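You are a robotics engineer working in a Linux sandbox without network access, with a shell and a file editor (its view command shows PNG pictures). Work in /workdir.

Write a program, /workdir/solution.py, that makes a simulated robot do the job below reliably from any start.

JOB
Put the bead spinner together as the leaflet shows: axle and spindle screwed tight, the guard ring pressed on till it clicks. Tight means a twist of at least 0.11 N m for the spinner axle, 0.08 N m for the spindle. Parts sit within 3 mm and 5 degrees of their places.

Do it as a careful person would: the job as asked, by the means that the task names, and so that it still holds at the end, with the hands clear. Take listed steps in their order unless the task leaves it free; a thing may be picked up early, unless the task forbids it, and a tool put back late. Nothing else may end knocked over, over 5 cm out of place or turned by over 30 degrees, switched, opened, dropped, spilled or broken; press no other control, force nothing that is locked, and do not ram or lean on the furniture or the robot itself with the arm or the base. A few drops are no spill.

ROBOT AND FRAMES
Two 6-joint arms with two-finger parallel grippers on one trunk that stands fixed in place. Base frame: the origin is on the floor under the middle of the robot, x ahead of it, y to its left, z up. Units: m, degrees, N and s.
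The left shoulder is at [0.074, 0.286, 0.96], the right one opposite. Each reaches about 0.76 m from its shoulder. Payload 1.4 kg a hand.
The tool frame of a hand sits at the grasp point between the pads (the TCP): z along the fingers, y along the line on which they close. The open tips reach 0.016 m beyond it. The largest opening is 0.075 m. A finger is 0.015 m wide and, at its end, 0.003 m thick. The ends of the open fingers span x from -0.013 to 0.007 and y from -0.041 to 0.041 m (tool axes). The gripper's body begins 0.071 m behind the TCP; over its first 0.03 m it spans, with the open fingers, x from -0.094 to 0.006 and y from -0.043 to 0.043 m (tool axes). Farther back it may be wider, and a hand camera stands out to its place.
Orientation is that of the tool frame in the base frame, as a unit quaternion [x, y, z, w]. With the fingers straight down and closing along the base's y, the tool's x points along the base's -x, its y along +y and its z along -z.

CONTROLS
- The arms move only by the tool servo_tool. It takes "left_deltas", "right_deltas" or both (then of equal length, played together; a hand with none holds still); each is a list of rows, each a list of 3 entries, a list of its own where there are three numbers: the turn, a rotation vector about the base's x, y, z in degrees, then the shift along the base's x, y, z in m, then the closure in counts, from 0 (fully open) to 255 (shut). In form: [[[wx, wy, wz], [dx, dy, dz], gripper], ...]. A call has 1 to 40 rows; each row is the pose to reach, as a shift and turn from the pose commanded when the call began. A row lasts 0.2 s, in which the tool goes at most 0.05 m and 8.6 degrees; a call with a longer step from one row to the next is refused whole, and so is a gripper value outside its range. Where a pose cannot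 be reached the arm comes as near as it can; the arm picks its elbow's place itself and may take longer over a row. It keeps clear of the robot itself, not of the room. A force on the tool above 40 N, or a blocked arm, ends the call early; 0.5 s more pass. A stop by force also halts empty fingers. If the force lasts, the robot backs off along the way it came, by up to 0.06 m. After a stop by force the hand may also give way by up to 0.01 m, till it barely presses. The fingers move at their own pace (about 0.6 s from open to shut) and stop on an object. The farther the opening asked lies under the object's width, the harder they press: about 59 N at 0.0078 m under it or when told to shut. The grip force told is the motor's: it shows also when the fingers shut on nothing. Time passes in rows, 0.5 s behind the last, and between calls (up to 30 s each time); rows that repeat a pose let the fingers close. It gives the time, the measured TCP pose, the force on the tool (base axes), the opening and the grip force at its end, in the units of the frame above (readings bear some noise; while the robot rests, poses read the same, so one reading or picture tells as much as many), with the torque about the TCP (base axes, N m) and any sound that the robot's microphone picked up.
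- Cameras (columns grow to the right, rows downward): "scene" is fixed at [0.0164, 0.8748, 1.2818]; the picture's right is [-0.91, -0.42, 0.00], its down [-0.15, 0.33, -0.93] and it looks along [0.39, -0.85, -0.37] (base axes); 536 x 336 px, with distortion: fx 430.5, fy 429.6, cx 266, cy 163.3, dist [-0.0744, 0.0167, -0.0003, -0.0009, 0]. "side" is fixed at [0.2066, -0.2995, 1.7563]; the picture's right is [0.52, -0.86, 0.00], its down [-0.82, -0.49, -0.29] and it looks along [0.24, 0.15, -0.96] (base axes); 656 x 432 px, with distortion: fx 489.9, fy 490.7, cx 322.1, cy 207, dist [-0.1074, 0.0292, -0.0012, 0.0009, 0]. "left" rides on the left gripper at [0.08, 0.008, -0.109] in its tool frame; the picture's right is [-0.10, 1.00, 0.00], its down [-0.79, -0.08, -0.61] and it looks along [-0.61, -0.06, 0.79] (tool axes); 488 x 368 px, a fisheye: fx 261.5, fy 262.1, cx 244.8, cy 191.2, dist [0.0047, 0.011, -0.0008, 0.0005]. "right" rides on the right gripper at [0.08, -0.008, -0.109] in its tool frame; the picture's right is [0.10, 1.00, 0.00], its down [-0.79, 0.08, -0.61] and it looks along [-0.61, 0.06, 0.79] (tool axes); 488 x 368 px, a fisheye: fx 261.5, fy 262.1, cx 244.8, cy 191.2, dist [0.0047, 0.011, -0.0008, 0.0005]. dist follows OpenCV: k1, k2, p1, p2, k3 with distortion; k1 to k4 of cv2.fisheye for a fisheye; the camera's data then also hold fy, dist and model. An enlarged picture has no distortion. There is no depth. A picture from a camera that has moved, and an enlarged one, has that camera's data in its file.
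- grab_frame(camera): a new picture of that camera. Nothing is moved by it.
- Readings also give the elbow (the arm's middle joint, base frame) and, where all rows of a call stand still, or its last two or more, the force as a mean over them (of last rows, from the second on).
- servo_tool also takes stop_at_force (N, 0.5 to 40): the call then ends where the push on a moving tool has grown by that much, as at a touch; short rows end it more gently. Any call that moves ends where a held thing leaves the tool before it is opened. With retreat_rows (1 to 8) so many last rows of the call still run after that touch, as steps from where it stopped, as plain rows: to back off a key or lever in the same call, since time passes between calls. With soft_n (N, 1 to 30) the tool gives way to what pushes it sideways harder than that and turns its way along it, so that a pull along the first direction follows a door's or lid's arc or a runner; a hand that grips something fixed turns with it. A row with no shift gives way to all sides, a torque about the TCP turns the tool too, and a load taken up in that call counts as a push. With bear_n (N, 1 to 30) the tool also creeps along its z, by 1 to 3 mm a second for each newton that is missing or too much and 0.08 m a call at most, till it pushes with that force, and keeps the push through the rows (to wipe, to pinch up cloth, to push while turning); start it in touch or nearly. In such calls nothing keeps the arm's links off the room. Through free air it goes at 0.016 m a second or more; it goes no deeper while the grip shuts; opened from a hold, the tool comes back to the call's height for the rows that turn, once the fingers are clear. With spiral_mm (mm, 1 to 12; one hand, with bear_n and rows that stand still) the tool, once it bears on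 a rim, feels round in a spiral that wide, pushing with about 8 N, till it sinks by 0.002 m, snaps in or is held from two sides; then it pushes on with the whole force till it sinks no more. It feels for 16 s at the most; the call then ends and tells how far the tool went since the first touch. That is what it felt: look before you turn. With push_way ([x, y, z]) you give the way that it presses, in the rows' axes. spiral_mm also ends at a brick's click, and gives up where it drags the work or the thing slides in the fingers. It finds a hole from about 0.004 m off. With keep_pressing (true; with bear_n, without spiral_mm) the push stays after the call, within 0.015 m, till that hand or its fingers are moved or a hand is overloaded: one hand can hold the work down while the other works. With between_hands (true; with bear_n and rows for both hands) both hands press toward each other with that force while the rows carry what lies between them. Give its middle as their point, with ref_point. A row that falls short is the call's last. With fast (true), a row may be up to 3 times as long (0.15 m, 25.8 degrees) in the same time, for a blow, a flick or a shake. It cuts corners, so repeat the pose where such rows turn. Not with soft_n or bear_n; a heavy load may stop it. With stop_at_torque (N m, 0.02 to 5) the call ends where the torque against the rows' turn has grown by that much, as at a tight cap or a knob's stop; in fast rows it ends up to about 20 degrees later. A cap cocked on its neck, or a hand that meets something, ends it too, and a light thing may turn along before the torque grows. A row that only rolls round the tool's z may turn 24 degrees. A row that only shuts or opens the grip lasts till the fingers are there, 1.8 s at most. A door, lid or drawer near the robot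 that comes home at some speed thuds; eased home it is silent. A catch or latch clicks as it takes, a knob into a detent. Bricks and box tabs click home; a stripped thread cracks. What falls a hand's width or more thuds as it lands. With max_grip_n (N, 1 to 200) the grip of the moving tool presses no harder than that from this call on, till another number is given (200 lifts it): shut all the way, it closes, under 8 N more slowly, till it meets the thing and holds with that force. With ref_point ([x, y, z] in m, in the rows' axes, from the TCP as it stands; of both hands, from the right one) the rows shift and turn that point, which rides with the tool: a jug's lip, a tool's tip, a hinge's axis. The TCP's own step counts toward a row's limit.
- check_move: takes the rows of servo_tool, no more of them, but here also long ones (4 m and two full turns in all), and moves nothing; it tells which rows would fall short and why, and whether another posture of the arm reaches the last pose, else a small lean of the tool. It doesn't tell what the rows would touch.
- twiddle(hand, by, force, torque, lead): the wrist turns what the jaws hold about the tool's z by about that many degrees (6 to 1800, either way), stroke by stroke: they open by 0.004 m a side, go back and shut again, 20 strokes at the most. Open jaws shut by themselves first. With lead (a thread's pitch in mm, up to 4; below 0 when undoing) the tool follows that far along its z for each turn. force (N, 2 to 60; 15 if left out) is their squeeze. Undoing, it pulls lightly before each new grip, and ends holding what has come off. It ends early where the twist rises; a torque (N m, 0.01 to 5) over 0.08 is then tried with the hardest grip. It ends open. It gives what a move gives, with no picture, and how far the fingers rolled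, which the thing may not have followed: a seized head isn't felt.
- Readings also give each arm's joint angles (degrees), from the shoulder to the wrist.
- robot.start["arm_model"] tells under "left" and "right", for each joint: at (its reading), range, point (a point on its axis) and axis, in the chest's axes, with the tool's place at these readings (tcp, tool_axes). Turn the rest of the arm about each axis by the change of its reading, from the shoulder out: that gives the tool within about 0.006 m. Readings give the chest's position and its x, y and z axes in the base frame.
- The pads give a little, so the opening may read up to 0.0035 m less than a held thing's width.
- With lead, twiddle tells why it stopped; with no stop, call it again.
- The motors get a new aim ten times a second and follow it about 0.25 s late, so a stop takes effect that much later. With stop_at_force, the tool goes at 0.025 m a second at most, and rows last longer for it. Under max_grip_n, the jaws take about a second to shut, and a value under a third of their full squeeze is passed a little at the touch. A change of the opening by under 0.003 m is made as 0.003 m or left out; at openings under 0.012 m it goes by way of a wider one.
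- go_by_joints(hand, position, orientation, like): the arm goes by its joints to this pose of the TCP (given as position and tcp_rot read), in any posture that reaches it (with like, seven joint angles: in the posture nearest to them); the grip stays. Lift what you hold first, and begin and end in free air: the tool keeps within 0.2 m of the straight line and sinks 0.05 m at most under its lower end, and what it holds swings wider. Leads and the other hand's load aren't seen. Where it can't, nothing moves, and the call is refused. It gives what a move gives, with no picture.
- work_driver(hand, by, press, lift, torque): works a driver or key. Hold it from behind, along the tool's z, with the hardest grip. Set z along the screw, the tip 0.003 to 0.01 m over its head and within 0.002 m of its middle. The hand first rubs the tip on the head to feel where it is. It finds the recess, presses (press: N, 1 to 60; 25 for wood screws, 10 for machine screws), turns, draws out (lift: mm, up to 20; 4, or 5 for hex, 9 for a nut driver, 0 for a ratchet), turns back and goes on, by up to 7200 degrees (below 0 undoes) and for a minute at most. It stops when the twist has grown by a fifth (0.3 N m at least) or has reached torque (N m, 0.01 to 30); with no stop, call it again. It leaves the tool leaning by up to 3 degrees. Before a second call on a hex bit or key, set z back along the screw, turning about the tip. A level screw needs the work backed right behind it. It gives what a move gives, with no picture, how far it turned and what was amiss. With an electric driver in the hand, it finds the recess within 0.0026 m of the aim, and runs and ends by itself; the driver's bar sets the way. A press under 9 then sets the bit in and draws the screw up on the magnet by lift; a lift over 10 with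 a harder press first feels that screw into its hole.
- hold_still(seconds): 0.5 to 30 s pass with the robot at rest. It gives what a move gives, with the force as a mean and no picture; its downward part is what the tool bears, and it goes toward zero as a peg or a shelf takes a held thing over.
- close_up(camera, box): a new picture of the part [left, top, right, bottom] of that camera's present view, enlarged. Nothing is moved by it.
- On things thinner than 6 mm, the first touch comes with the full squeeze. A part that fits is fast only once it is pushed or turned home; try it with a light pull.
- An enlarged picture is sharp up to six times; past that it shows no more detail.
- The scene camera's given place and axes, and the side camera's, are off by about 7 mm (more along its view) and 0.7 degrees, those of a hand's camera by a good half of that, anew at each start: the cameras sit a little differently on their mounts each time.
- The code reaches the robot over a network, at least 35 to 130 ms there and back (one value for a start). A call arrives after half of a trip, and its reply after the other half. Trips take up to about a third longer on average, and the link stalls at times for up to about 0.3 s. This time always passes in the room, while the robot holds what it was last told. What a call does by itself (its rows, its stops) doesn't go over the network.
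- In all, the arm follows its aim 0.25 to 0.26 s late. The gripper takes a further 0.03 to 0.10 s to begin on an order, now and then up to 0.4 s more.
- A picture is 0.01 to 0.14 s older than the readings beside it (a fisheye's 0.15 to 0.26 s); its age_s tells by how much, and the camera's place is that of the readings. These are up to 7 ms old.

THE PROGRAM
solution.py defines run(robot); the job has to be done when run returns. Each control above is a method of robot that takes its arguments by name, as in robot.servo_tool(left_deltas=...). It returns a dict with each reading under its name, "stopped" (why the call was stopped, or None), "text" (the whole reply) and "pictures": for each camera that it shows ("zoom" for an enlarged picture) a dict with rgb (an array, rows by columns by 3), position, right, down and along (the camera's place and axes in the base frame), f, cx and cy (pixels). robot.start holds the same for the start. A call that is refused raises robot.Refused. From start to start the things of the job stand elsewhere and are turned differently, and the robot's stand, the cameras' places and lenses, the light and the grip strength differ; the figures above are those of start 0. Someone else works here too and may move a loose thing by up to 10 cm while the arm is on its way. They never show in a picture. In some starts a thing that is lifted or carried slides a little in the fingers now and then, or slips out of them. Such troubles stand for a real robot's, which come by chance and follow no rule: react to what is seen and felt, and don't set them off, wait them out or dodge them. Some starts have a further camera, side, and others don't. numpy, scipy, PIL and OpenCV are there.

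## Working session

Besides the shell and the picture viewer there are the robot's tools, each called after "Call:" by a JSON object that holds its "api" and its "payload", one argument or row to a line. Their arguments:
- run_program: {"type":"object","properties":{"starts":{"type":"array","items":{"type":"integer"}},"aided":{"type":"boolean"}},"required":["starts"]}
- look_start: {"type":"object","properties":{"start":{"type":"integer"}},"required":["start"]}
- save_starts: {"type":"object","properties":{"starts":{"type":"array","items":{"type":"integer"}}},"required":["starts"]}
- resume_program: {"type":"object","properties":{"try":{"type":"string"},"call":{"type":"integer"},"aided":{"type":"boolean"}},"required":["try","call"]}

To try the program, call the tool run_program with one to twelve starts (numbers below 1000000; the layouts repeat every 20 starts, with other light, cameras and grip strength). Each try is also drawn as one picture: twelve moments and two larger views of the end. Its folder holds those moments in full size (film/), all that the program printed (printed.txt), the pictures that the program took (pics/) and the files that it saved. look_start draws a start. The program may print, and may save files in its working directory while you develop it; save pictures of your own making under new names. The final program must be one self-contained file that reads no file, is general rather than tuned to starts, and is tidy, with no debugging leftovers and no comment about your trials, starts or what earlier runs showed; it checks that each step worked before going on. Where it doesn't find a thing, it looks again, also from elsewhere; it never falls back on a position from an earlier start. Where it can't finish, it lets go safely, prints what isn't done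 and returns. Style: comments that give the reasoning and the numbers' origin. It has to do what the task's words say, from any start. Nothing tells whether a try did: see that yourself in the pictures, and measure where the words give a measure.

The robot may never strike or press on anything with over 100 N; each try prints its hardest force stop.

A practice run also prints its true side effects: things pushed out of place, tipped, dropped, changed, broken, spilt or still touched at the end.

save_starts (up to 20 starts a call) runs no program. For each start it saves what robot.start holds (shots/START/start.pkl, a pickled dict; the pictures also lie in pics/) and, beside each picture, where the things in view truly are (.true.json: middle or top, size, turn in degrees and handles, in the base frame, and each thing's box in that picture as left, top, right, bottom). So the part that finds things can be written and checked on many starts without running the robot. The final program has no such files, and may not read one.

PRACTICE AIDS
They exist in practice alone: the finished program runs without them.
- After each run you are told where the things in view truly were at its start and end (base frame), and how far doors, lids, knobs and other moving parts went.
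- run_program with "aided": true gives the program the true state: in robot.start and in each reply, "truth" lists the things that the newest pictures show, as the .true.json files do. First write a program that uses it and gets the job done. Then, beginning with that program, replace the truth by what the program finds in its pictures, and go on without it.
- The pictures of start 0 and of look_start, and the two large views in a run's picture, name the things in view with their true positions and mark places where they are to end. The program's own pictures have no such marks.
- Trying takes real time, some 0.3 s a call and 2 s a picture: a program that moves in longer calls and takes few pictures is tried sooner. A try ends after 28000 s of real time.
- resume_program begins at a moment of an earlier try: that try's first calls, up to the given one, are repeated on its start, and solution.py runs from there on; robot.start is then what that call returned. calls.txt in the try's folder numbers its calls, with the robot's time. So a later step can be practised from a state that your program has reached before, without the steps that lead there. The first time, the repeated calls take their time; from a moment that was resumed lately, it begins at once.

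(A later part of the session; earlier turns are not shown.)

```bash
cd /workdir; cat src/a_geometry.py src/b_vision.py src/c_parts.py
```

```text
"""Puts the bead spinner together as its leaflet shows.

The order is: axle into the foot, bearing, sleeve, bearing, bowl, guard ring, spindle, and the
needle into the foot's other hole.

The joints read some millimetres and degrees wrong, which is more than the parts allow. So all fine
work is steered by the hands' own cameras: the outlines of the known shapes are fitted to the
pictures, for the part in the fingers and for the place where it is to go, and only the difference
between the two is moved.
"""
import functools
import itertools

import cv2
import numpy as np
from scipy.ndimage import distance_transform_edt
from scipy.spatial import cKDTree
from scipy.spatial.transform import Rotation

MM = 0.001
TABLE = 0.74                      # height of the table top
X, Y, Z = np.eye(3)


class Trouble(Exception):
    """A step could not be done or did not pass its check."""


# ---------------------------------------------------------------- poses

def unit(v):
    return v / (np.linalg.norm(v, axis=-1, keepdims=True) + 1e-12)


def ramp(x, low, high):
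    return np.clip((x - low) / (high - low), 0, 1)


def wrap(degrees):
    return (degrees + 180) % 360 - 180


def rot(axis, degrees):
    x, y, z = unit(np.asarray(axis, float))
    k = np.array([[0, -z, y], [z, 0, -x], [-y, x, 0]])
    a = np.radians(degrees)
    return np.eye(3) + np.sin(a) * k + (1 - np.cos(a)) * k @ k


def rot_by(vector):
    """The turn of a rotation vector in degrees."""
    return rot(vector, np.linalg.norm(vector))


def turn_of(r):
    """The rotation vector, in degrees, of a turn."""
    return Rotation.from_matrix(r).as_rotvec(degrees=True)


def angle(a, b):
    return np.degrees(np.arccos(np.clip(unit(a) @ unit(b), -1, 1)))


def bearing_of(v):
    return np.degrees(np.arctan2(v[1], v[0]))


def pose(p=(0, 0, 0), r=np.eye(3)):
    t = np.eye(4)
    t[:3, :3], t[:3, 3] = r, p
    return t


def inv(t):
    return pose(-t[:3, :3].T @ t[:3, 3], t[:3, :3].T)


def carry(t, points):
    return np.asarray(points) @ t[:3, :3].T + t[:3, 3]


def shifted(t, by):
    return pose(t[:3, 3] + by, t[:3, :3])


def raised(t, height):
    return shifted(t, height * Z)


def turned(t, r, about):
    return pose(about + r @ (t[:3, 3] - about), r @ t[:3, :3])


def difference(a, b):
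    """Shift (m) and turn (degrees) from pose a to pose b."""
    return np.r_[b[:3, 3] - a[:3, 3], turn_of(b[:3, :3] @ a[:3, :3].T)]


def moved(t, d):
    return pose(t[:3, 3] + d[:3], rot_by(d[3:]) @ t[:3, :3])


def leaning(heading, lean):
    """Tool axes with the closing line level. The fingers lean from straight down toward the
    heading; the camera is behind them and gets lower as the lean grows."""
    return rot(Z, heading) @ rot(Y, -lean) @ np.diag([-1.0, 1.0, -1.0])


# ---------------------------------------------------------------- the arms

# Link lengths and joint ranges as robot.start["arm_model"] gives them, without its fixed joint.
ARM_BASE = {"left": np.array([0.06, 0.3, 0.96]), "right": np.array([0.06, -0.3, 0.96])}
ARM_SIGN = {"left": -1, "right": 1}
SHOULDER, UPPER_ARM, FOREARM, WRIST_LINK = 0.02, 0.264, np.array([0.245, 0, 0.06]), 0.074
WRIST_TO_TCP = np.array([0.044, 0, 0.1663])
# The elbow's own range begins at 2; near there the arm is straight and cannot be steered.
JOINT_RANGE = np.array([[-148, 173], [-88, 118], [20, 175], [-88, 88], [2, 178], [-118, 118]])


def joints_for(side, t):
    """Joint angles for a tool pose, or None where it is beyond the arm's length."""
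    s, r = ARM_SIGN[side], t[:3, :3]
    wrist = t[:3, 3] - r @ WRIST_TO_TCP - ARM_BASE[side]
    yaw = bearing_of(wrist)
    r = rot(Z, -yaw) @ r
    across = np.degrees(np.arcsin(np.clip(r[1, 2], -1, 1)))
    pitch = np.arctan2(-r[0, 2], -r[2, 2])
    roll = bearing_of((rot(Y, np.degrees(pitch)) @ rot(X, across) @ leaning(0, 0)).T @ r[:, 0])
    out = np.hypot(*wrist[:2]) - SHOULDER + WRIST_LINK * np.sin(pitch)
    up = wrist[2] + WRIST_LINK * np.cos(pitch)
    span, fore = np.hypot(out, up), np.linalg.norm(FOREARM)
    if not 0.1 < span < UPPER_ARM + fore:
        return None
    shoulder = np.degrees(np.arctan2(out, up) - np.arccos(
        (UPPER_ARM ** 2 + span ** 2 - fore ** 2) / (2 * UPPER_ARM * span)))
    elbow = np.degrees(np.arctan2(FOREARM[2], FOREARM[0]) + np.arccos(
        (span ** 2 - UPPER_ARM ** 2 - fore ** 2) / (2 * UPPER_ARM * fore)))
    return np.array([s * yaw, shoulder, elbow, np.degrees(pitch) + 180 - shoulder - elbow,
                     90 - s * across, s * roll])


def chain(side, q):
    """The tool pose at these joint angles, and the places of elbow and the two wrist joints."""
    s = ARM_SIGN[side]
    yaw, pitch = rot(Z, s * q[0]), rot(Y, q[1] + q[2] + q[3] - 180)
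    links = np.cumsum([SHOULDER * X + rot(Y, q[1]) @ (UPPER_ARM * Z),
                       rot(Y, q[1] + q[2] - 90) @ FOREARM, pitch @ (-WRIST_LINK * Z)], axis=0)
    links = links @ yaw.T + ARM_BASE[side]
    r = yaw @ pitch @ rot(X, s * (90 - q[4])) @ leaning(0, 0) @ rot(Z, s * q[5])
    return pose(links[2] + r @ WRIST_TO_TCP, r), links


def joint_room(side, t):
    """Degrees left to the nearest joint limit at a tool pose; below 0 it is out of reach."""
    q = joints_for(side, t)
    return -90.0 if q is None else min((q - JOINT_RANGE[:, 0]).min(), (JOINT_RANGE[:, 1] - q).min())


# The finger plate in the tool frame: one edge is straight along z, the other sweeps back
# toward the gripper's body. Its back thickens from the thin end to the root.
TIP, FINGER_EDGE = 0.016, 0.007
FINGER_Z = np.array([-0.062, -0.048, -0.040, -0.022, TIP])
FINGER_SWEEP = np.array([-0.097, -0.097, -0.065, -0.040, -0.006])
FINGER_BACK = np.array([0.030, 0.024, 0.020, 0.011, 0.003])
WIDEST = 0.075
PAD = np.array([0, 0, 0.01])                  # where the pads mostly touch
CORNER = np.array([0.007, 0, 0.0153])         # the lowest point of leaning fingers


def in_gripper(p, opening, margin):
    """Whether points (tool frame) lie in the fingers or the body, grown by the margin."""
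    x, y, z = p[..., 0], np.abs(p[..., 1]) - opening / 2, p[..., 2]
    finger = ((z < TIP + margin) & (x < FINGER_EDGE + margin) & (y > -margin)
              & (x > np.interp(z - margin, FINGER_Z, FINGER_SWEEP))
              & (y < np.interp(z, FINGER_Z, FINGER_BACK) + margin))
    return np.where(z > FINGER_Z[0], finger, (x < FINGER_EDGE + margin) & (y < 0.04))


# ---------------------------------------------------------------- pictures

# Colours are told by log(red / green) and log(blue / green), counted from the table's green.
# That takes out shade, exposure and each camera's cast. Given: the middle and the spread.
COLOURS = {"table": (0.0, 0.0, 0.08, 0.10), "grey": (0.24, 0.10, 0.11, 0.14),
           "dark wood": (0.57, -0.10, 0.18, 0.20), "pale wood": (0.50, -0.27, 0.13, 0.19),
           "brass": (0.50, -1.10, 0.22, 0.45), "red": (1.35, 0.05, 0.35, 0.25),
           "purple": (0.70, 0.85, 0.25, 0.35), "teal": (-1.15, -0.03, 0.50, 0.22)}


def likeness(features, colour):
    a, b, spread_a, spread_b = COLOURS[colour]
    d = ((features[..., 0] - a) / spread_a) ** 2 + ((features[..., 1] - b) / spread_b) ** 2
    return 1 / (1 + (d / 2.5) ** 2)


def chroma(rgb):
    """The two colour ratios and, weighted low because shadows change it, the brightness."""
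    log = np.log(rgb + 4)
    return np.dstack([log[..., 0] - log[..., 1], log[..., 2] - log[..., 1], 0.25 * log.mean(2)])


def table_tint(rgb):
    c = chroma(cv2.GaussianBlur(rgb.astype(np.float32), (0, 0), 1))
    green = (c[..., 0] < -0.06) & (c[..., 0] > -0.5) & (rgb[..., 1] > 50)
    return np.float32([*np.median(c[green][:, :2], axis=0), 0])


def sample(image, uv, border=cv2.BORDER_REPLICATE):
    """Values at pixel places of shape (rows, columns, 2)."""
    return cv2.remap(image, uv.astype(np.float32), None, cv2.INTER_LINEAR, borderMode=border)


def camera_pose(picture):
    axes = np.c_[picture["right"], picture["down"], picture["along"]]
    return pose(picture["position"], Rotation.from_matrix(axes).as_matrix())


def to_pixels(lens, p):
    """Pixels of points in the camera's frame, for a fisheye picture or an enlarged one."""
    if lens.get("model") == "fisheye":
        r = np.hypot(p[..., 0], p[..., 1]) + 1e-12
        t = np.arctan2(r, p[..., 2])
        scale = t * np.polyval([*lens["dist"][::-1], 1], t * t) / r
    else:
        scale = 1 / np.maximum(p[..., 2], 1e-3)
    return (p[..., :2] * (scale[..., None] * [lens["f"], lens.get("fy", lens["f"])])
            + [lens["cx"], lens["cy"]])


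class View:
    """A hand camera's picture, with where camera and fingers were."""

    def __init__(self, picture, tint, tool, mount, opening):
        self.lens, self.tool, self.mount, self.opening = picture, tool, mount, opening
        self.rgb = cv2.GaussianBlur(picture["rgb"].astype(np.float32), (0, 0), 0.7)
        self.tint, self.features = tint, chroma(self.rgb) - tint
        self.size = np.array(self.rgb.shape[1::-1])

    @property
    def camera(self):
        return self.tool @ self.mount

    def pixels(self, points):
        return to_pixels(self.lens, carry(inv(self.camera), points))

    def pixel_size(self, point):
        return np.linalg.norm(point - self.camera[:3, 3]) / self.lens["f"]

    def without(self, things):
        """A mask of the picture that is 0 where these things, as (shape, pose), are."""
        mask = np.ones(self.rgb.shape[:2], np.uint8)
        for shape, place in things:
            hull = cv2.convexHull(np.int32(self.pixels(carry(place, shape.surface(5 * MM)[0]))))
            cv2.fillConvexPoly(mask, hull, 0)
        return cv2.erode(mask, np.ones((9, 9)))

    def shows(self, points, margin=1 * MM):
        """Whether points are in the picture and not behind the hand's own fingers."""
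        uv = self.pixels(points)
        inside = ((uv > 3) & (uv < self.size - 4)).all(-1)
        if self.opening is None:
            return inside
        eye = self.mount[:3, 3]
        rays = carry(inv(self.tool), points) - eye
        length = np.linalg.norm(rays, axis=-1, keepdims=True)
        steps = np.minimum(np.arange(0.08, 0.2, 2 * MM), length - 2 * margin)
        walk = eye + unit(rays)[:, None] * steps[..., None]
        return inside & ~in_gripper(walk, self.opening, margin).any(1)


# ---------------------------------------------------------------- shapes and their outlines

def circle(centre, radius, step):
    """Points of a level circle, the way along it and the way outward."""
    a = np.linspace(0, 2 * np.pi, max(12, int(2 * np.pi * radius / step)), endpoint=False)
    out = np.c_[np.cos(a), np.sin(a), 0 * a]
    return centre + radius * out, np.cross(Z, out), out


def line(a, b, out, step):
    n = max(1, round(np.linalg.norm(b - a) / step))
    s = (np.arange(n)[:, None] + 0.5) / n
    return a + s * (b - a), np.tile(unit(b - a), (n, 1)), np.tile(out, (n, 1))


def box(low, high, step):
    """Points all over the faces of a box."""
    p = np.stack(np.meshgrid(*(np.linspace(a, b, int((b - a) / step) + 2) for a, b in zip(low, high))), -1)
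    return p[(np.isclose(p, low) | np.isclose(p, high)).any(-1)]


def joined(pieces):
    """One list of points, ways along, ways out and colours from such pieces."""
    return (*(np.vstack([piece[k] for piece in pieces]) for k in range(3)),
            np.concatenate([[piece[3]] * len(piece[0]) for piece in pieces]))


class Lathe:
    """A turned part. Its section is a list of (radius, height, colour of the face that follows)
    in mm, running anticlockwise."""

    def __init__(self, section):
        self.section = np.array([row[:2] for row in section]) * MM
        self.colours = [row[2] for row in section]
        self.radius, self.height = self.section.max(0)
        self.middle = self.height / 2 * Z
        self.size = np.hypot(2 * self.radius, self.height)
        self.solid = np.zeros((1100, 600), np.uint8)     # the section in cells of 0.1 mm
        cv2.fillPoly(self.solid, [np.int32(np.round(self.section * 1e4)) + [0, 1]], 1)

    @functools.cache
    def surface(self, step):
        """Points all over the part, and their colours."""
        rings = [(*circle(z * Z, r, step), colour)
                 for a, b, colour in zip(self.section, np.roll(self.section, -1, 0), self.colours)
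                 for r, z in np.linspace(a, b, int(np.hypot(*(b - a)) / step) + 1, endpoint=False)]
        return joined(rings)[::3]

    def holds(self, p):
        r = np.clip(np.hypot(p[..., 0], p[..., 1]) * 1e4 + 0.5, 0, 599).astype(int)
        return self.solid[np.clip(p[..., 2] * 1e4 + 1.5, 0, 1099).astype(int), r] > 0

    def hides(self, points, eye):
        """Whether the part lies between these points and the eye."""
        way = unit(eye - points)
        first = np.maximum(((self.middle - points) * way).sum(1) - self.size / 2, 0)
        steps = first[:, None] + np.arange(0, self.size, 0.7 * MM)
        return self.holds(points[:, None] + way[:, None] * steps[..., None]).any(1)

    def outline(self, eye, step):
        """The edges at which the part hides what is behind it, seen from the eye."""
        ends = np.roll(self.section, -1, axis=0)
        normals = unit((ends - self.section)[:, ::-1] * [1, -1])
        reach, side = np.hypot(*eye[:2]), np.arctan2(eye[1], eye[0])
        pieces = []
        for i, ((r, z), (r2, z2), (nr, nz)) in enumerate(zip(self.section, ends, normals)):
            if r > 0 and np.cross(np.r_[normals[i - 1], 0], [nr, nz, 0])[2] > 0.01:
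                p, along, out = circle(z * Z, r, step)
                before, after = (n[0] * out + n[1] * Z for n in normals[[i - 1, i]])
                facing = [((eye - p) * n).sum(1) > 0 for n in (before, after)]
                for k in (0, 1):
                    edge = facing[k] & ~facing[1 - k]
                    pieces.append((p[edge], along[edge], unit(before + after)[edge],
                                   self.colours[i - 1 + k]))
            elif self.colours[i] != self.colours[i - 1] and min(nz, normals[i - 1, 1]) > 0.99:
                pieces.append((*circle(z * Z, r, step), self.colours[i]))
            grazing = nr * r - nz * (eye[2] - z)
            if nr > 0 and abs(grazing) < nr * reach:
                for a in side + np.array([-1, 1]) * np.arccos(grazing / (nr * reach)):
                    out = np.array([np.cos(a), np.sin(a), 0])
                    pieces.append((*line(r * out + z * Z, r2 * out + z2 * Z, nr * out + nz * Z,
                                         step), self.colours[i]))
        p, along, out, colours = joined([piece for piece in pieces if len(piece[0])])
        seen = ~self.hides(p + 0.3 * MM * out + 0.5 * MM * unit(eye - p), eye)
        return p[seen], along[seen], out[seen], colours[seen]


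class Stack:
    """Turned parts on one axis, given as (part, height of its lower end)."""

    def __init__(self, members):
        self.members = members
        self.height = max(shape.height + z for shape, z in members)
        self.middle = self.height / 2 * Z
        self.size = np.hypot(2 * max(shape.radius for shape, _ in members), self.height)

    def hides(self, points, eye):
        return np.any([shape.hides(points - z * Z, eye - z * Z) for shape, z in self.members], axis=0)

    def outline(self, eye, step):
        p, along, out, colours = (np.concatenate(column) for column in zip(*(
            (p + z * Z, *rest) for shape, z in self.members
            for p, *rest in [shape.outline(eye - z * Z, step)])))
        seen = ~self.hides(p + 0.3 * MM * out + 0.5 * MM * unit(eye - p), eye)
        return p[seen], along[seen], out[seen], colours[seen]


class Block:
    """A board that stands on z = 0. Marks are circles (x, radius, colour) on its top's middle
    line; one without a colour is a hole."""

    def __init__(self, size, colour, marks=()):
        self.half, self.colour, self.marks = np.array(size) * MM / 2, colour, marks
        self.height, self.middle = 2 * self.half[2], self.half[2] * Z
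        self.size = 2 * np.linalg.norm(self.half)

    @functools.cache
    def surface(self, step):
        p = box(self.middle - self.half, self.middle + self.half, step)
        colours = np.full(len(p), self.colour)
        for x, r, colour in self.marks:
            colours[np.linalg.norm(p - [x * MM, 0, self.height], axis=1) < r * MM] = colour or self.colour
        return p, colours

    def hides(self, points, eye):
        ends = (self.middle + [-self.half, self.half] - points[:, None]) / (eye - points + 1e-12)[:, None]
        return np.maximum(ends.min(1).max(1), 0) < ends.max(1).min(1)

    def outline(self, eye, step):
        pieces = []
        for a, way in itertools.product((0, 1), (-1, 1)):
            out, run = way * np.eye(3)[a], self.half * np.eye(3)[1 - a]
            low = out * self.half
            # A side in shadow hides its lower edge, so the upper one counts too; where the side
            # shows so narrow that the two could be mistaken for each other, neither does.
            shown = self.height * np.sin(np.arctan2((eye - low) @ out, eye[2])) / step
            if not 0.3 < shown < 1:
                top = low + self.height * Z
                pieces.append((*line(top - run, top + run, out + Z, step), self.colour))
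            if shown >= 1:
                pieces.append((*line(low - run, low + run, out - Z, step), self.colour))
        for x, r, colour in self.marks:
            p, along, out = circle(np.array([x * MM, 0, self.height]), r * MM, step / 2)
            pieces.append((p, along, out, colour) if colour else (p, along, -out, self.colour))
        return joined(pieces)


# ---------------------------------------------------------------- fitting a shape to a picture

class Fit:
    """The pose at which a shape's outline lies on the edges of a picture.

    It begins at a guess whose spread (m and degrees, as a covariance) tells how far off it may
    be. Support is the share of the outline that met an edge; surprise is how far from the guess
    it ends, in spreads."""

    def __init__(self, view, shape, guess, spread, covers=()):
        self.view, self.shape, self.guess, self.covers = view, shape, guess, covers
        self.pose, self.support, self.count = guess, 0.0, 0
        self.prior, self.information = np.linalg.inv(spread), np.zeros((6, 6))
        self.pixel = pixel = view.pixel_size(carry(guess, shape.middle))
        self.step = max(4 * pixel, shape.size / 70)
        shift, turn = np.sqrt(np.diag(spread)).reshape(2, 3).max(1)
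        reach = np.clip(2.5 * shift / pixel, 6, 120)
        span = np.clip(max(reach / 2, np.radians(turn) * shape.size / pixel), 6, 30)
        if reach > 12:
            self.slide(reach)
        for span in (span, span, max(5, span / 2)):
            self.search(int(span))
        for span in (4, 3, 3):
            self.refine(span)
        off = difference(guess, self.pose)
        self.surprise = np.sqrt(off @ self.prior @ off)

    def outline(self):
        """The visible outline: points, their pixels, outward normals there, and colours."""
        eye, r = self.view.camera[:3, 3], self.pose[:3, :3]
        p, along, out, colours = self.shape.outline(carry(inv(self.pose), eye), self.step)
        p = carry(self.pose, p)
        seen = self.view.shows(p)
        for shape, place in self.covers:
            seen &= ~shape.hides(carry(inv(place), p), carry(inv(place), eye))
        p, along, out = p[seen], along[seen] @ r.T, out[seen] @ r.T
        uv = self.view.pixels(p)
        normal = unit(self.view.pixels(p + 1e-5 * along) - uv)[:, ::-1] * [1, -1]
        normal *= np.sign(((self.view.pixels(p + 1e-5 * out) - uv) * normal).sum(1))[:, None]
        return p, uv, normal, colours[seen]

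    def slopes(self, p, uv, normal):
        """How far each outline point moves outward, in pixels, as the pose changes."""
        slope = np.stack([((self.view.pixels(p + 1e-5 * e) - uv) * normal).sum(1) * 1e5
                          for e in np.eye(3)], 1)
        return np.c_[slope, np.cross(p - self.pose[:3, 3], slope) * np.pi / 180]

    def contrast(self, uv, normal, colours, gap):
        """How well places look like an edge with the part's colour inside and another outside."""
        inner = sample(self.view.features, uv - gap * normal[:, None])
        outer = sample(self.view.features, uv + gap * normal[:, None])
        strength = np.linalg.norm(inner - outer, axis=2)
        strength /= np.hypot(strength, 0.25)
        for colour in set(colours):
            rows = colours == colour
            strength[rows] *= likeness(inner[rows], colour) * (1 - 0.5 * likeness(outer[rows], colour))
        return strength

    def slide(self, reach):
        """Try the outline all over the part of the picture where it may be."""
        p, uv, normal, colours = self.outline()
        if len(p) < 8:
            return
        pitch = max(1.5, reach / 20)
        line_of = np.arange(-reach, reach + 0.1, pitch)
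        shifts = np.stack(np.meshgrid(line_of, line_of), -1).reshape(-1, 2)
        score = self.contrast(uv[:, None] + shifts, normal, colours, pitch + 1)
        score = score.mean(0) * (1 - 0.2 * (shifts ** 2).sum(1) / reach ** 2)
        # The likeliest change of the pose that brings about the best shift in the picture.
        middle = p.mean(0)
        slope = self.slopes(np.array([middle] * 2), self.view.pixels(middle), np.eye(2))
        self.pose = moved(self.pose, np.linalg.solve(self.prior + slope.T @ slope,
                                                     slope.T @ shifts[score.argmax()]))

    def search(self, span):
        """Draw many small sets of edges near the outline, and keep the pose of the set that
        the rest of the outline agrees with best."""
        p, uv, normal, colours = self.outline()
        if len(p) < 8:
            return
        s = np.arange(-span, span + 1.0)
        profile = self.contrast(uv[:, None] + normal[:, None] * s[:, None], normal, colours, 2)
        peaks = profile * (profile >= cv2.dilate(profile, np.ones((1, 5))))
        chance = peaks.ravel().astype(float) ** 3 + 1e-12
        point, offset = np.divmod(np.random.default_rng(0).choice(
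            chance.size, (600, 7), p=chance / chance.sum()), len(s))
        slope, off = self.slopes(p, uv, normal), difference(self.guess, self.pose)
        rows = slope[point].transpose(0, 2, 1)
        steps = np.linalg.solve(rows @ slope[point] + self.prior,
                                rows @ s[offset][..., None] - (self.prior @ off)[:, None])[..., 0]
        steps[0] = 0
        near = np.pad(cv2.GaussianBlur(peaks, (7, 1), 1.3), ((0, 0), (1, 1))) / 0.31
        met = near[np.arange(len(p)), np.clip(np.round(steps @ slope.T) + span + 1, 0,
                                              len(s) + 1).astype(int)]
        doubt = (((steps + off) @ self.prior) * (steps + off)).sum(1)
        self.pose = moved(self.pose, steps[(met.mean(1) - 0.002 * doubt).argmax()])

    def edges(self, uv, normal, colours, span):
        """For each outline point, the distance along its normal to the best edge, if any."""
        s = np.arange(-span, span + 0.1, 0.5)
        strength = self.contrast(uv[:, None] + normal[:, None] * s[:, None], normal, colours, 2)
        best = (strength * (1 - 0.4 * (s / span) ** 2)).argmax(1)
        # Ratios of colours pull an edge toward its darker side, so it is placed by the plain values.
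        s = s[best, None] + np.arange(-2.5, 2.6, 0.5)
        at = uv[:, None] + normal[:, None] * s[..., None]
        slope = ((sample(self.view.rgb, at + 0.75 * normal[:, None])
                  - sample(self.view.rgb, at - 0.75 * normal[:, None])) ** 2).sum(2) ** 2 + 1e-9
        return (slope * s).sum(1) / slope.sum(1), strength[np.arange(len(uv)), best] > 0.12

    def refine(self, span):
        p, uv, normal, colours = self.outline()
        self.count, self.support = len(p), 0.0
        if len(p) < 8:
            return
        gap, found = self.edges(uv, normal, colours, span)
        slope = self.slopes(p, uv, normal)
        off, step = difference(self.guess, self.pose), np.zeros(6)
        # Edges are good to half a pixel and the shapes to 0.12 mm. Neighbours share their errors,
        # so the whole outline counts as 50 measurements.
        worth = 50 / max(50, len(p)) / (0.5 ** 2 + (0.12 * MM / self.pixel) ** 2)
        for scale in (span, span / 2, span / 3, span / 4, span / 4):
            weight = worth * found / (1 + ((gap - slope @ step) / scale) ** 2) ** 2
            self.information = slope.T @ (weight[:, None] * slope)
            step = np.linalg.solve(self.information + self.prior,
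                                   slope.T @ (weight * gap) - self.prior @ off)
        self.pose = moved(self.pose, step)
        self.support = np.mean(found & (np.abs(gap - slope @ step) < 1.3))


def spread(shift, turn, axes=np.eye(3), lever=np.zeros(3)):
    """The covariance of a pose that is so far off (m, degrees) along and about these axes. The
    lever runs from the point that it turns about to its origin."""
    both = np.kron(np.eye(2), axes)
    both[:3, 3:] = np.cross(axes.T, lever).T * np.pi / 180
    return both @ np.diag(np.r_[np.broadcast_to(shift, 3), np.broadcast_to(turn, 3)] ** 2) @ both.T


# ---------------------------------------------------------------- the parts

# Sizes in mm, as measured in enlarged pictures of the parts.
GREY, BRASS, DARK, PALE = "grey", "brass", "dark wood", "pale wood"
FOOT = Block((162, 116, 20.5), DARK, [(-23, 7.25, BRASS), (63, 6.5, None)])
NEEDLE_HOLE = np.array([63, 0, 20.5]) * MM
RACK = Block((216, 44, 15), PALE)
PEG = Lathe([(0, 0, GREY), (4, 0, GREY), (4, 30, GREY), (0, 30, GREY)])
PEGS = np.array([-90, -48, -6]) * MM
AXLE = Lathe([(0, 0, GREY), (2.5, 0, GREY), (3, 0.6, GREY), (3, 8.5, BRASS), (11.5, 8.5, BRASS),
              (13, 9.4, BRASS), (13, 17.6, BRASS), (12, 19.8, BRASS), (6, 19.8, BRASS),
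              (6, 22, BRASS), (3.85, 22, GREY), (3.85, 51.8, GREY), (2.3, 54.2, GREY), (0, 54.2, GREY)])
SPINDLE = Lathe([(0, 0, DARK), (11.4, 0, DARK), (12, 0.6, DARK), (12, 19.8, DARK), (7, 30.2, DARK),
                 (5.9, 67.8, DARK), (3.9, 72, DARK), (0, 72, DARK)])
BEARING = Lathe([(4.2, 0, GREY), (10.4, 0, GREY), (11, 0.6, GREY), (11, 6.4, GREY), (10.4, 7, GREY),
                 (9.36, 7, "red"), (5.93, 7, GREY), (4.2, 7, GREY)])
SLEEVE = Lathe([(4.2, 0, GREY), (7, 0, GREY), (7, 16, GREY), (4.7, 16, GREY), (4.2, 15.5, GREY)])
BOWL = Lathe([(r, z, PALE) for r, z in ((0, 0), (34, 0), (44.8, 5.3), (48.7, 13.3), (50, 17), (50, 33.8),
                                        (49.2, 34.6), (46.6, 34.6), (45.8, 33.8), (45.8, 20), (30, 8),
                                        (17, 8), (17, 46.8), (15.3, 48.5))]
             + [(2.9, 48.5, GREY), (2.9, 58.4, GREY), (2.3, 59, GREY), (0, 59, GREY)])
RING = Lathe([(r, z, "teal") for r, z in ((50.5, 0), (53.5, 0), (53.5, 8.9), (52.2, 10.4), (39.5, 12),
                                          (39.5, 23.9), (35.9, 23.9), (35.9, 6.2), (50.5, 6.6))])
NEEDLE = Lathe([(r, z, "purple") for r, z in ((0, 0), (5, 0), (6, 1.6), (6, 44.4), (3.1, 50.5), (0, 50.5))])
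# The needle's wire rises from the handle and bends toward +x through three eighths of a circle.
STEM = np.arange(51, 91.5)[:, None] * Z * MM
HOOK = np.array([(11.2, 0, 91.4) - 11.2 * rot(Y, a) @ X for a in range(5, 136, 5)]) * MM


class Fingers:
    """The outline of both fingertips as their own camera sees it, in the tool frame."""

    # From the back of one finger over its end to the swept edge of its pad; y from the pad.
    CORNERS = np.array([(7, 13.05, -30), (7, 6.44, -14), (7, 3.99, 0), (7, 2.38, 9), (7, 1.16, 15.3),
                        (7, 0, 15.3), (-5.3, 0, 15.3), (-12.76, 0, 8), (-22.63, 0, -5),
                        (-30.63, 0, -18)]) * MM
    middle, size = np.zeros(3), 0.09

    def __init__(self, opening):
        self.opening = opening

    def outline(self, eye, step):
        pieces = []
        for side in (1, -1):
            corners = (self.CORNERS + self.opening / 2 * Y) * [1, side, 1]
            for a, b in zip(corners, corners[1:]):
                pieces.append((*line(a, b, side * unit(np.cross(b - a, eye - a)), step), GREY))
        return joined(pieces)
```

```bash
cd /workdir; cat src/d_hands.py src/e_finding.py
```

```text
# ---------------------------------------------------------------- knowing where the hands are

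class Calibration:
    """A Kalman filter for what the joint readings lack, with the foot as its landmark.

    Each arm has six lasting joint offsets and six that come from play and change as the joint
    moves. The last three entries are the foot's x, y and yaw."""

    # Spreads in degrees. The tool is read much better in place than in direction, so the offsets
    # that tip it come with others that keep it where it is.
    LASTING = np.array([0.6, 0.5, 0.5, 0.9, 1.4, 2.5])
    TIPPING = np.array([-0.4, 1.25, -1.05, 1.45, 0, 0])
    PLAY = np.array([0.25, 0.2, 0.2, 0.3, 0.5, 0.8])
    FIRST = {"left": 0, "right": 12}

    def __init__(self):
        self.state = np.zeros(27)
        self.cov = np.diag(np.r_[self.LASTING, self.PLAY, self.LASTING, self.PLAY, 1, 1, 90] ** 2)
        for i in self.FIRST.values():
            self.cov[i:i + 6, i:i + 6] += np.outer(self.TIPPING, self.TIPPING)

    @property
    def foot(self):
        return pose([*self.state[24:26], TABLE], rot(Z, self.state[26]))

    def error(self, side, play=1):
        i = self.FIRST[side]
        return self.state[i:i + 6] + play * self.state[i + 6:i + 12]

    def joints_moved(self, side, travel):
        i = np.arange(6) + self.FIRST[side] + 6
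        keep = np.ones(27)
        keep[i] = np.exp(-travel / 3)
        self.state *= keep
        self.cov *= np.outer(keep, keep)
        self.cov[i, i] += self.PLAY ** 2 * (1 - keep[i] ** 2)

    def foot_may_have_moved(self, shift, turn):
        self.cov[24:, 24:] += np.diag([shift, shift, turn]) ** 2

    def foot_is_near(self, place):
        self.state[24:] = *place[:2, 3], bearing_of(place[:3, 0])
        self.cov[24:], self.cov[:, 24:] = 0, 0
        self.foot_may_have_moved(0.01, 4)

    def slopes(self, hand, place):
        """How a thing's place, as this hand sees it, hangs on the hand's joint errors."""
        slope, back = np.zeros((6, 27)), inv(hand.tool) @ place
        for j, i in enumerate(self.FIRST[hand.side] + np.arange(6)):
            nudged = chain(hand.side, hand.joints + 0.01 * np.eye(6)[j])[0]
            slope[:, i] = slope[:, i + 6] = -100 * difference(place, nudged @ back)
        return slope

    def foot_slopes(self, hand):
        slope = self.slopes(hand, self.foot)
        slope[[0, 1, 5], [24, 25, 26]] = 1
        return slope

    def foot_spread(self, hand):
        """How far from its expected pose this hand may find the foot, generously."""
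        slope = self.foot_slopes(hand)
        return 2 * slope @ self.cov @ slope.T + spread(1 * MM, 0.4)

    def observe(self, hand, fit):
        """Take in a fit of the foot, and move the fit along with the hand's new estimate."""
        before, slope = hand.tool, self.foot_slopes(hand)
        noise = np.linalg.inv(fit.information + fit.prior) + spread(0.2 * MM, 0.2)
        gap = difference(self.foot, fit.pose)
        if gap @ np.linalg.solve(slope @ self.cov @ slope.T + noise, gap) > 40:
            self.foot_may_have_moved(np.linalg.norm(gap[:2]), abs(gap[5]))
        gain = self.cov @ slope.T @ np.linalg.inv(slope @ self.cov @ slope.T + noise)
        self.state += gain @ gap
        self.cov -= gain @ slope @ self.cov
        fit.view.tool = hand.tool
        fit.pose = hand.tool @ inv(before) @ fit.pose


def eased(steps):
    """Shares of a way, one a row, that begin and end slowly with at most 1 / steps in a row."""
    n = max(1, int(np.ceil(1.3 * steps)))
    s = np.arange(1, n + 1) / n
    return s - 0.3 * np.sin(2 * np.pi * s) / (2 * np.pi)


def straight(start, end, step=0.02, turn_step=5.0):
    d = difference(start, end)
    steps = max(np.linalg.norm(d[:3]) / step, np.linalg.norm(d[3:]) / turn_step)
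    return [moved(start, s * d) for s in eased(steps)]


def arc(start, centre, degrees):
    """Poses of a turn about the upright through a point."""
    return [turned(start, rot(Z, s * degrees), centre) for s in eased(abs(degrees) / 8)]


def sweep(side, corners):
    """Poses on a way through these joint angles. Joints that turn evenly stay in their ranges."""
    way = [corners[0]] * 2
    for a, b in zip(corners, corners[1:]):
        probe = [chain(side, q)[0] for q in np.linspace(a, b, 7)]
        d = 6 * np.array([difference(*pair) for pair in zip(probe, probe[1:])]).reshape(-1, 2, 3)
        rows = (np.linalg.norm(d, axis=2).max(0) / [0.04, 7.5]).max()
        way += list(np.linspace(a, b, int(np.ceil(rows)) + 1)[1:])
    way += [corners[-1]] * 2
    return [chain(side, np.mean(way[i:i + 3], axis=0))[0] for i in range(len(way) - 2)]


def overhead(side, t, level):
    """Joint angles over a pose at this height, drawn back and tipped as far as the arm needs."""
    up, back = raised(t, max(0.0, level - t[2, 3])), unit((ARM_BASE[side] - t[:3, 3]) * [1, 1, 0])
    for pull in np.arange(0, 0.3, 0.005):
        q = joints_for(side, shifted(up, pull * back))
        if q is not None and q[2] > JOINT_RANGE[2, 0]:
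            return np.clip(q, *JOINT_RANGE.T)
    return joints_for(side, t)


# N m for a radian between a joint and its aim, measured by pressing on the table.
STIFFNESS = np.array([70, 70, 65, 9, 5.5, 4.5])


def lead(side, q, force, at):
    """How far the joints' aims must be ahead for a point of the tool to push with this force."""
    if np.linalg.norm(force) < 1e-6:
        return 0.0
    point = [carry(chain(side, q + d)[0], at) for d in np.r_[np.zeros((1, 6)), 0.01 * np.eye(6)]]
    return np.degrees((point[1:] - point[0]) @ force / np.radians(0.01) / STIFFNESS)


class Hand:
    """One arm with its gripper and camera. All poses are true ones, as far as they are known."""

    # A moving joint trails its aim by so many degrees.
    FRICTION = np.array([0.1, 0.38, 0.08, 0.18, 0.2, 0.15])

    def __init__(self, robot, side, calibration):
        self.robot, self.side, self.calibration = robot, side, calibration
        self.read, self.reply = None, robot.start
        self.take(robot.start)
        picture = robot.start["pictures"][side]
        self.given_mount = self.mount = inv(chain(side, self.read)[0]) @ camera_pose(picture)
        self.tint = table_tint(picture["rgb"])
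        self.mount_support = 0.0
        self.part, self.held = None, np.eye(4)         # what it carries, and its pose in the tool frame
        self.held_support = None                       # how well that pose was last seen
        self.closure = round(255 * max(0.0, 1 - self.opening / WIDEST))
        # A joint's aim is the angle wanted, plus its sag, its friction and the load it is to bear.
        self.aim, self.wanted, self.rows = self.read, self.read, []
        self.sag, self.slack, self.push = np.zeros(6), np.zeros(6), np.zeros(3)
        self.find_mount(picture)

    # -- readings

    def take(self, reply):
        self.reply, self.opening = reply, reply[self.side + "_gripper_width"]
        self.note(pose(reply[self.side + "_position"],
                       Rotation.from_quat(reply[self.side + "_tcp_rot"]).as_matrix()))

    def note(self, read_pose):
        read = joints_for(self.side, read_pose)
        if self.read is not None:
            self.calibration.joints_moved(self.side, np.maximum(abs(read - self.read) - 0.1, 0))
        self.read = read

    @property
    def joints(self):
        return self.read + self.calibration.error(self.side)

    @property
    def tool(self):
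        return chain(self.side, self.joints)[0]

    # -- the camera

    def find_mount(self, picture):
        """The fingers are in every picture; where they show tells how the camera really sits."""
        view = View(picture, self.tint, np.eye(4), self.given_mount, None)
        for depth in (0, -5 * MM, 5 * MM):
            fit = Fit(view, Fingers(self.opening), pose(depth * unit(-view.mount[:3, 3])),
                      spread(4 * MM, 0.3))
            if fit.support > self.mount_support:
                self.mount, self.mount_support = inv(fit.pose) @ self.given_mount, fit.support

    def picture(self, at=None, radius=0.0):
        """The whole view, or an enlarged one of what lies within the radius of a point."""
        if at is None:
            picture = self.robot.grab_frame(camera=self.side)["pictures"][self.side]
        else:
            lens = self.robot.start["pictures"][self.side]
            size = np.array(lens["rgb"].shape[1::-1])
            p = carry(inv(self.tool @ self.mount), at)
            half = np.clip(lens["f"] * radius / np.linalg.norm(p), 40, 150)
            middle = np.clip(to_pixels(lens, p), half, size - half)
            corners = [int(v) for v in (*(middle - half), *(middle + half))]
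            picture = self.robot.close_up(camera=self.side, box=corners)["pictures"]["zoom"]
        self.note(camera_pose(picture) @ inv(self.given_mount))
        return View(picture, self.tint, self.tool, self.mount, self.opening)

    # -- moving

    def queue(self, path, push=np.zeros(3), at=np.zeros(3)):
        """Add a row for each pose, in which that point of the tool pushes with that force."""
        change = push - self.push
        rising = int(np.ceil(np.linalg.norm(change) / 3))            # 3 N in a row
        error = self.calibration.error(self.side)
        way = [joints_for(self.side, t) for t in path + path[-1:] * (rising - len(path))]
        if any(q is None for q in way):
            raise Trouble(f"the {self.side} arm cannot reach there")
        for i, q in enumerate(way):
            travel, self.wanted = q - error - self.wanted, q - error
            trail = np.sign(travel) * self.FRICTION
            self.slack = trail + (self.slack - trail) * np.exp(-abs(travel) / 0.15)
            if i < rising:
                self.push = self.push + change / rising
            self.rows.append((self.wanted + self.sag + self.slack + lead(self.side, q, self.push, at),
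                              self.closure))

    def queue_grip(self, width):
        """Add a row that only opens or shuts; it lasts till the fingers are there. The gripper's
        motor shakes the joints free, so their aims must first lose the share for friction."""
        aim, self.slack = (self.rows[-1][0] if self.rows else self.aim) - self.slack, np.zeros(6)
        self.rows.append((aim, self.closure))
        self.closure = round(255 * (1 - width / WIDEST))
        self.rows.append((aim, self.closure))

    def play(self, **options):
        """Send the rows, within the limits of a row and of a call, and a last one to come to rest."""
        rows, self.rows = self.rows + self.rows[-1:], []
        poses, closures = [chain(self.side, self.aim)[0]], [None]
        for aim, closure in rows:
            last = poses[-1]
            d = difference(last, chain(self.side, aim)[0])
            n = int(max(np.linalg.norm(d[:3]) / 0.048, np.linalg.norm(d[3:]) / 8.4)) + 1
            poses += [moved(last, d * (i + 1) / n) for i in range(n)]
            closures += [closure] * n
        for first in range(0, len(poses) - 1, 40):
            deltas = [self.row(poses[first], poses[i], closures[i])
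                      for i in range(first + 1, min(first + 41, len(poses)))]
            self.take(self.robot.servo_tool(**{self.side + "_deltas": deltas}, **options))
            if self.reply["stopped"] or "out of reach" in self.reply["text"]:
                self.wanted, self.aim, self.sag, self.push = self.read, self.read, np.zeros(6), np.zeros(3)
                self.closure = deltas[0][2]
                raise Trouble(self.reply["stopped"] or f"the {self.side} arm fell short")
        self.aim = rows[-1][0]
        if "leant on" in self.reply["text"]:
            raise Trouble(f"the {self.side} arm touches something")

    @staticmethod
    def row(start, end, closure):
        d = difference(start, end)
        return [d[3:].tolist(), d[:3].tolist(), closure]

    @property
    def meant(self):
        """The pose that the tool was last sent to."""
        return chain(self.side, self.wanted + self.calibration.error(self.side))[0]

    def follow(self, path):
        """Go through poses in free air; what the tool then misses its pose by is put down to sag.
        Part of a small miss is chance, and is not worth correcting."""
        self.queue(path)
        self.play()
        miss = self.wanted - self.read
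        sag = self.sag + miss - 0.4 * np.clip(miss, -0.4, 0.4)
        # More than 2 degrees is no sag: after a stop, the robot's aim is not quite known.
        self.sag = np.clip(sag, -2, 2)
        self.aim = self.aim - (sag - self.sag)

    def press(self, path, force, at, slant=0.0):
        """Go through poses while a point of the tool pushes down so hard, and by a share of that ahead."""
        self.queue(path, force * (slant * np.cross(path[-1][:3, 1], Z) - Z), at)
        self.play()

    def lower(self, target, force, at, slant=0.0):
        """Go down to a pose, and only there begin to push: in free air, a push moves the tool aside."""
        self.queue(straight(self.meant, target, 3 * MM))
        self.press([target], force, at, slant)

    def go(self, target, step=0.02):
        self.follow(straight(self.meant, target, step))

    def settle(self, target, within=1.0 * MM, step=0.02):
        """Go to a pose and correct what the readings show to be left."""
        for _ in range(4):
            sag = self.sag
            self.go(target, step)
            miss = difference(self.tool, target)[:3]
            if np.linalg.norm(miss) > 12 * MM:
                self.sag = sag
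                raise Trouble(f"the {self.side} hand has met something")
            if np.linalg.norm(miss * [1, 1, 0.5]) < within:
                break

    def open(self, width):
        """Take the load off where the tool has got to, and open."""
        self.queue([self.tool if self.push.any() else self.meant])
        self.queue_grip(width)
        self.play()

    def shut(self, squeeze):
        self.queue_grip(0)
        self.play(max_grip_n=squeeze)

    @property
    def is_holding(self):
        return self.closure == 255 and self.opening > 1.8 * MM       # shut on nothing, it reads 1 mm

    def holds(self, width):
        """Whether something this wide is gripped. The pads give, so the opening reads less."""
        return self.is_holding and width - 4 * MM < self.opening < width + 1 * MM

    def twist(self, readings):
        """The torque against a clockwise turn, friction included, as a mean of several readings."""
        replies = [self.reply] + [self.robot.hold_still(seconds=0.5) for _ in range(readings - 1)]
        return np.mean([reply[self.side + "_wrist_torque"][2] for reply in replies])


# ---------------------------------------------------------------- finding things on the table

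def plan_grid(cell):
    """The part of the table's plane that the arms can work on."""
    return np.stack(np.meshgrid(np.arange(0.15, 0.78, cell), np.arange(-0.6, 0.46, cell), TABLE,
                                indexing="ij"), -1)[:, :, 0]


CELL = 2 * MM
PLAN = plan_grid(CELL)


def resting(shape, tilt=0, level=0):
    """A shape over the origin, tipped toward +x, that rests so many mm above the table."""
    r = rot(Y, tilt)
    low = (shape.surface(CELL)[0] @ r[2]).min()
    return pose((TABLE + level * MM - low) * Z - r @ shape.middle * [1, 1, 0], r)


def is_lifted(shape, place):
    return carry(place, shape.surface(CELL)[0])[:, 2].min() > TABLE + 2 * MM


def squared(shape, place, upright=25):
    """A turned part's pose without the roll about its own axis, which no picture shows: one that
    is tilted by less than so many degrees is set upright, and any other gets its x downward."""
    if isinstance(shape, Block):
        return pose(place[:3, 3], rot(Z, bearing_of(place[:3, 0])))
    axis = place[:3, 2]
    r = np.eye(3) if angle(axis, Z) < upright else rot(Z, bearing_of(axis)) @ rot(Y, angle(axis, Z))
    return pose(carry(place, shape.middle) - r @ shape.middle, r)


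def at_rest(shape, rest, place):
    """A resting pose, moved to lie under this pose and turned to its heading."""
    heading = bearing_of(place[:3, 2]) if rest[2, 2] < 0.9 else 0
    return pose(carry(place, shape.middle) * [1, 1, 0], rot(Z, heading)) @ rest


def settled(shape, rests, place):
    """The nearest pose in which a turned part can really rest."""
    ends = np.array([[0, 0, 0], shape.height * Z])
    return min((at_rest(shape, rest, place) for rest in rests),
               key=lambda rest: np.abs(carry(rest, ends) - carry(place, ends)).sum())


def stencils(shape, rest):
    """For each colour of a resting shape, a filter that answers to that colour where the shape
    has it from above, and to its lack around the shape; and the mean height of what shows."""
    p, colours = shape.surface(CELL / 2)
    p = carry(rest, p)
    order, half = np.argsort(p[:, 2]), int(shape.size / 2 / CELL) + 6
    top = np.full((2 * half + 1,) * 2, -1)
    top[tuple(np.round(p[order, :2] / CELL).astype(int).T + half)] = order
    away = distance_transform_edt(top < 0)
    around = (away > 1.5) & (away < 4.5)
    masks = {colour: (top >= 0) & (colours[top] == colour) for colour in set(colours)}
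    return ({colour: np.float32(mask / mask.sum() - 0.8 * around / around.sum())
             for colour, mask in masks.items() if mask.sum() > 15}, p[top[top >= 0], 2].mean())


def sightings(view, shape, rest, others, count=3):
    """The likeliest places of a shape that rests so, by its colours, as (score, pose)."""
    filters, level = stencils(shape, rest)
    uv, mask = view.pixels(PLAN + (level - TABLE) * Z), view.without(others)
    maps = {colour: sample(np.float32(likeness(view.features, colour) * mask), uv, cv2.BORDER_CONSTANT)
            for colour in filters}
    headings = [0] if isinstance(shape, Lathe) and rest[2, 2] > 0.9 else range(0, 360, 12)
    scores = []
    for heading in headings:
        scores.append(0)
        for colour, kernel in filters.items():
            spin = cv2.getRotationMatrix2D((len(kernel) // 2,) * 2, heading, 1)
            scores[-1] += cv2.filter2D(maps[colour], -1, cv2.warpAffine(kernel, spin, kernel.shape))
    best, found = np.max(scores, axis=0) / len(filters), []
    for _ in range(count):
        i, j = np.unravel_index(best.argmax(), best.shape)
        if best[i, j] < 0.12:
            break
        heading = headings[np.argmax([score[i, j] for score in scores])]
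        found.append((best[i, j], pose(PLAN[i, j] * [1, 1, 0], rot(Z, heading)) @ rest))
        best[np.linalg.norm(PLAN - PLAN[i, j], axis=2) < 0.6 * shape.size] = 0
    return found


def rest_spread(shape, place, shift, rise):
    """How far off a resting part may be: mostly along the table, and in its heading."""
    upright = isinstance(shape, Lathe) and place[2, 2] > 0.9
    return spread([shift, shift, rise], [1, 1, 0.01 if upright else min(8, 2 * shift / MM)])


def free_fit(view, shape, place, earlier=None):
    """A fit of a part that may be tilted in any way, near a pose or an earlier fit in another view."""
    def fit_near(place, shift, tilt):
        return Fit(view, shape, place, spread(shift, [tilt, tilt, 0.01], place[:3, :3], -place[:3, :3] @ shape.middle))

    if earlier and earlier.support > 0.45:
        return Fit(view, shape, earlier.pose, np.linalg.inv(earlier.information + earlier.prior) + spread(3 * MM, 1.5))
    middle = carry(place, shape.middle)
    guesses = [place] + [raised(turned(place, rot(axis, 20), middle), 0.1 * shape.size) for axis in (X, Y, -X, -Y)]
    return max((fit_near(fit_near(guess, 8 * MM, 12).pose, 3 * MM, 4) for guess in guesses), key=lambda fit: fit.support)


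def search(views, shape, rests, others=(), possible=lambda shape, place: True, rise=2 * MM):
    """The best fit of a shape in any of the views, with its merit; None if nothing is like it."""
    seen = [(score, place, view) for view in views for rest in rests
            for score, place in sightings(view, shape, rest, others) if possible(shape, place)]
    fits = []
    for score, place, view in sorted(seen, key=lambda s: -s[0])[:8]:
        fit = Fit(view, shape, place, rest_spread(shape, place, 4 * MM + rise, rise))
        fit.merit = (fit.support + score) / 2 * ramp(fit.count, 8, 24)
        fits.append(fit)
    return max(fits, key=lambda fit: fit.merit, default=None)


HOOK_TURNS = np.arange(0, 360, 1.5)


def hook_scores(view, place):
    """For each turn of the needle's hook from the x axis of its handle's pose, the mm of wire that
    it accounts for. Polished wire has no colour of its own: it is a thin line unlike both its sides."""
    image, pixel = np.log(view.rgb + 12), view.pixel_size(carry(place, HOOK[0])) / MM
    shifts = np.stack(np.meshgrid(*[np.arange(-3, 3.1, 0.2)] * 2), -1).reshape(-1, 2) / pixel
    doubt = 0.2 * ((shifts * pixel) ** 2).sum(1)

    def worth(points, weight):
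        uv = view.pixels(points)
        along = np.gradient(uv, axis=0)
        across = unit(along)[:, None, ::-1] * [1, -1] * 1.1 / pixel
        mid, *sides = (sample(image, uv[:, None] + shifts + k * across) for k in (0, -1, 1))
        a, b = (mid - side for side in sides)
        ridge = np.sqrt(np.maximum((a * b).sum(2), 0))
        length = np.linalg.norm(along, axis=1) * pixel * weight * view.shows(points)
        return length @ (ridge / np.hypot(ridge, 0.2) - 0.3)

    stem = carry(place, STEM)
    stem_worth, near_stem = worth(stem[-20:], 1) - doubt, cKDTree(view.pixels(stem))
    scores = []
    for turn in HOOK_TURNS:
        hook = carry(place @ pose(r=rot(Z, turn)), HOOK)
        apart = ramp(near_stem.query(view.pixels(hook))[0] * pixel, 0.6, 1.4)
        scores.append((worth(hook, apart) + stem_worth).max() - stem_worth.max())
    return np.array(scores)


def clutter(views, known):
    """Points on whatever else stands on the table, and the table's front and left edges.

    Space is free where some view sees the green top through it. What is never seen free counts
    as 85 mm high, like the tallest parts of the other kit, and rises toward the middle of a wide
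    patch as a leaning leaflet does."""
    cell, heights = 6 * MM, np.arange(0, 0.09, 0.01)
    grid = plan_grid(cell)
    free = np.zeros((len(heights), *grid.shape[:2]), bool)
    for view in views:
        green = (likeness(view.features, "table") > 0.3) & (view.rgb[..., 1] > 25)
        clear = cv2.erode(np.float32(green | (view.without(known) == 0)), np.ones((4, 4)))
        near = np.linalg.norm(grid - view.camera[:3, 3], axis=2) < 0.56
        for layer, height in zip(free, heights):
            layer |= near & (sample(clear, view.pixels(grid + height * Z), cv2.BORDER_CONSTANT) > 0.5)
    top = grid[cv2.morphologyEx(np.uint8(free[0]), cv2.MORPH_OPEN, np.ones((5, 5))) > 0]
    front, left = np.percentile(top[:, 0], 1), np.percentile(top[:, 1], 99.5)
    tall = np.maximum(0.085, 1.3 * cell * distance_transform_edt(~free[0]))
    height = np.where(free.any(0), heights[free.argmax(0)], tall)
    height *= (grid[..., 0] > front + 0.02) & (grid[..., 1] < left - 0.02)
    height = cv2.dilate(height, np.ones((3, 3)))       # views that disagree eat into a thing
    lowest_beside = cv2.erode(height, np.ones((3, 3)))
    points = [grid[(z <= height) & (z > lowest_beside - cell) & (height > 0)] + z * Z
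              for z in np.arange(cell, 0.27, cell)]
    return np.vstack(points), front, left
```

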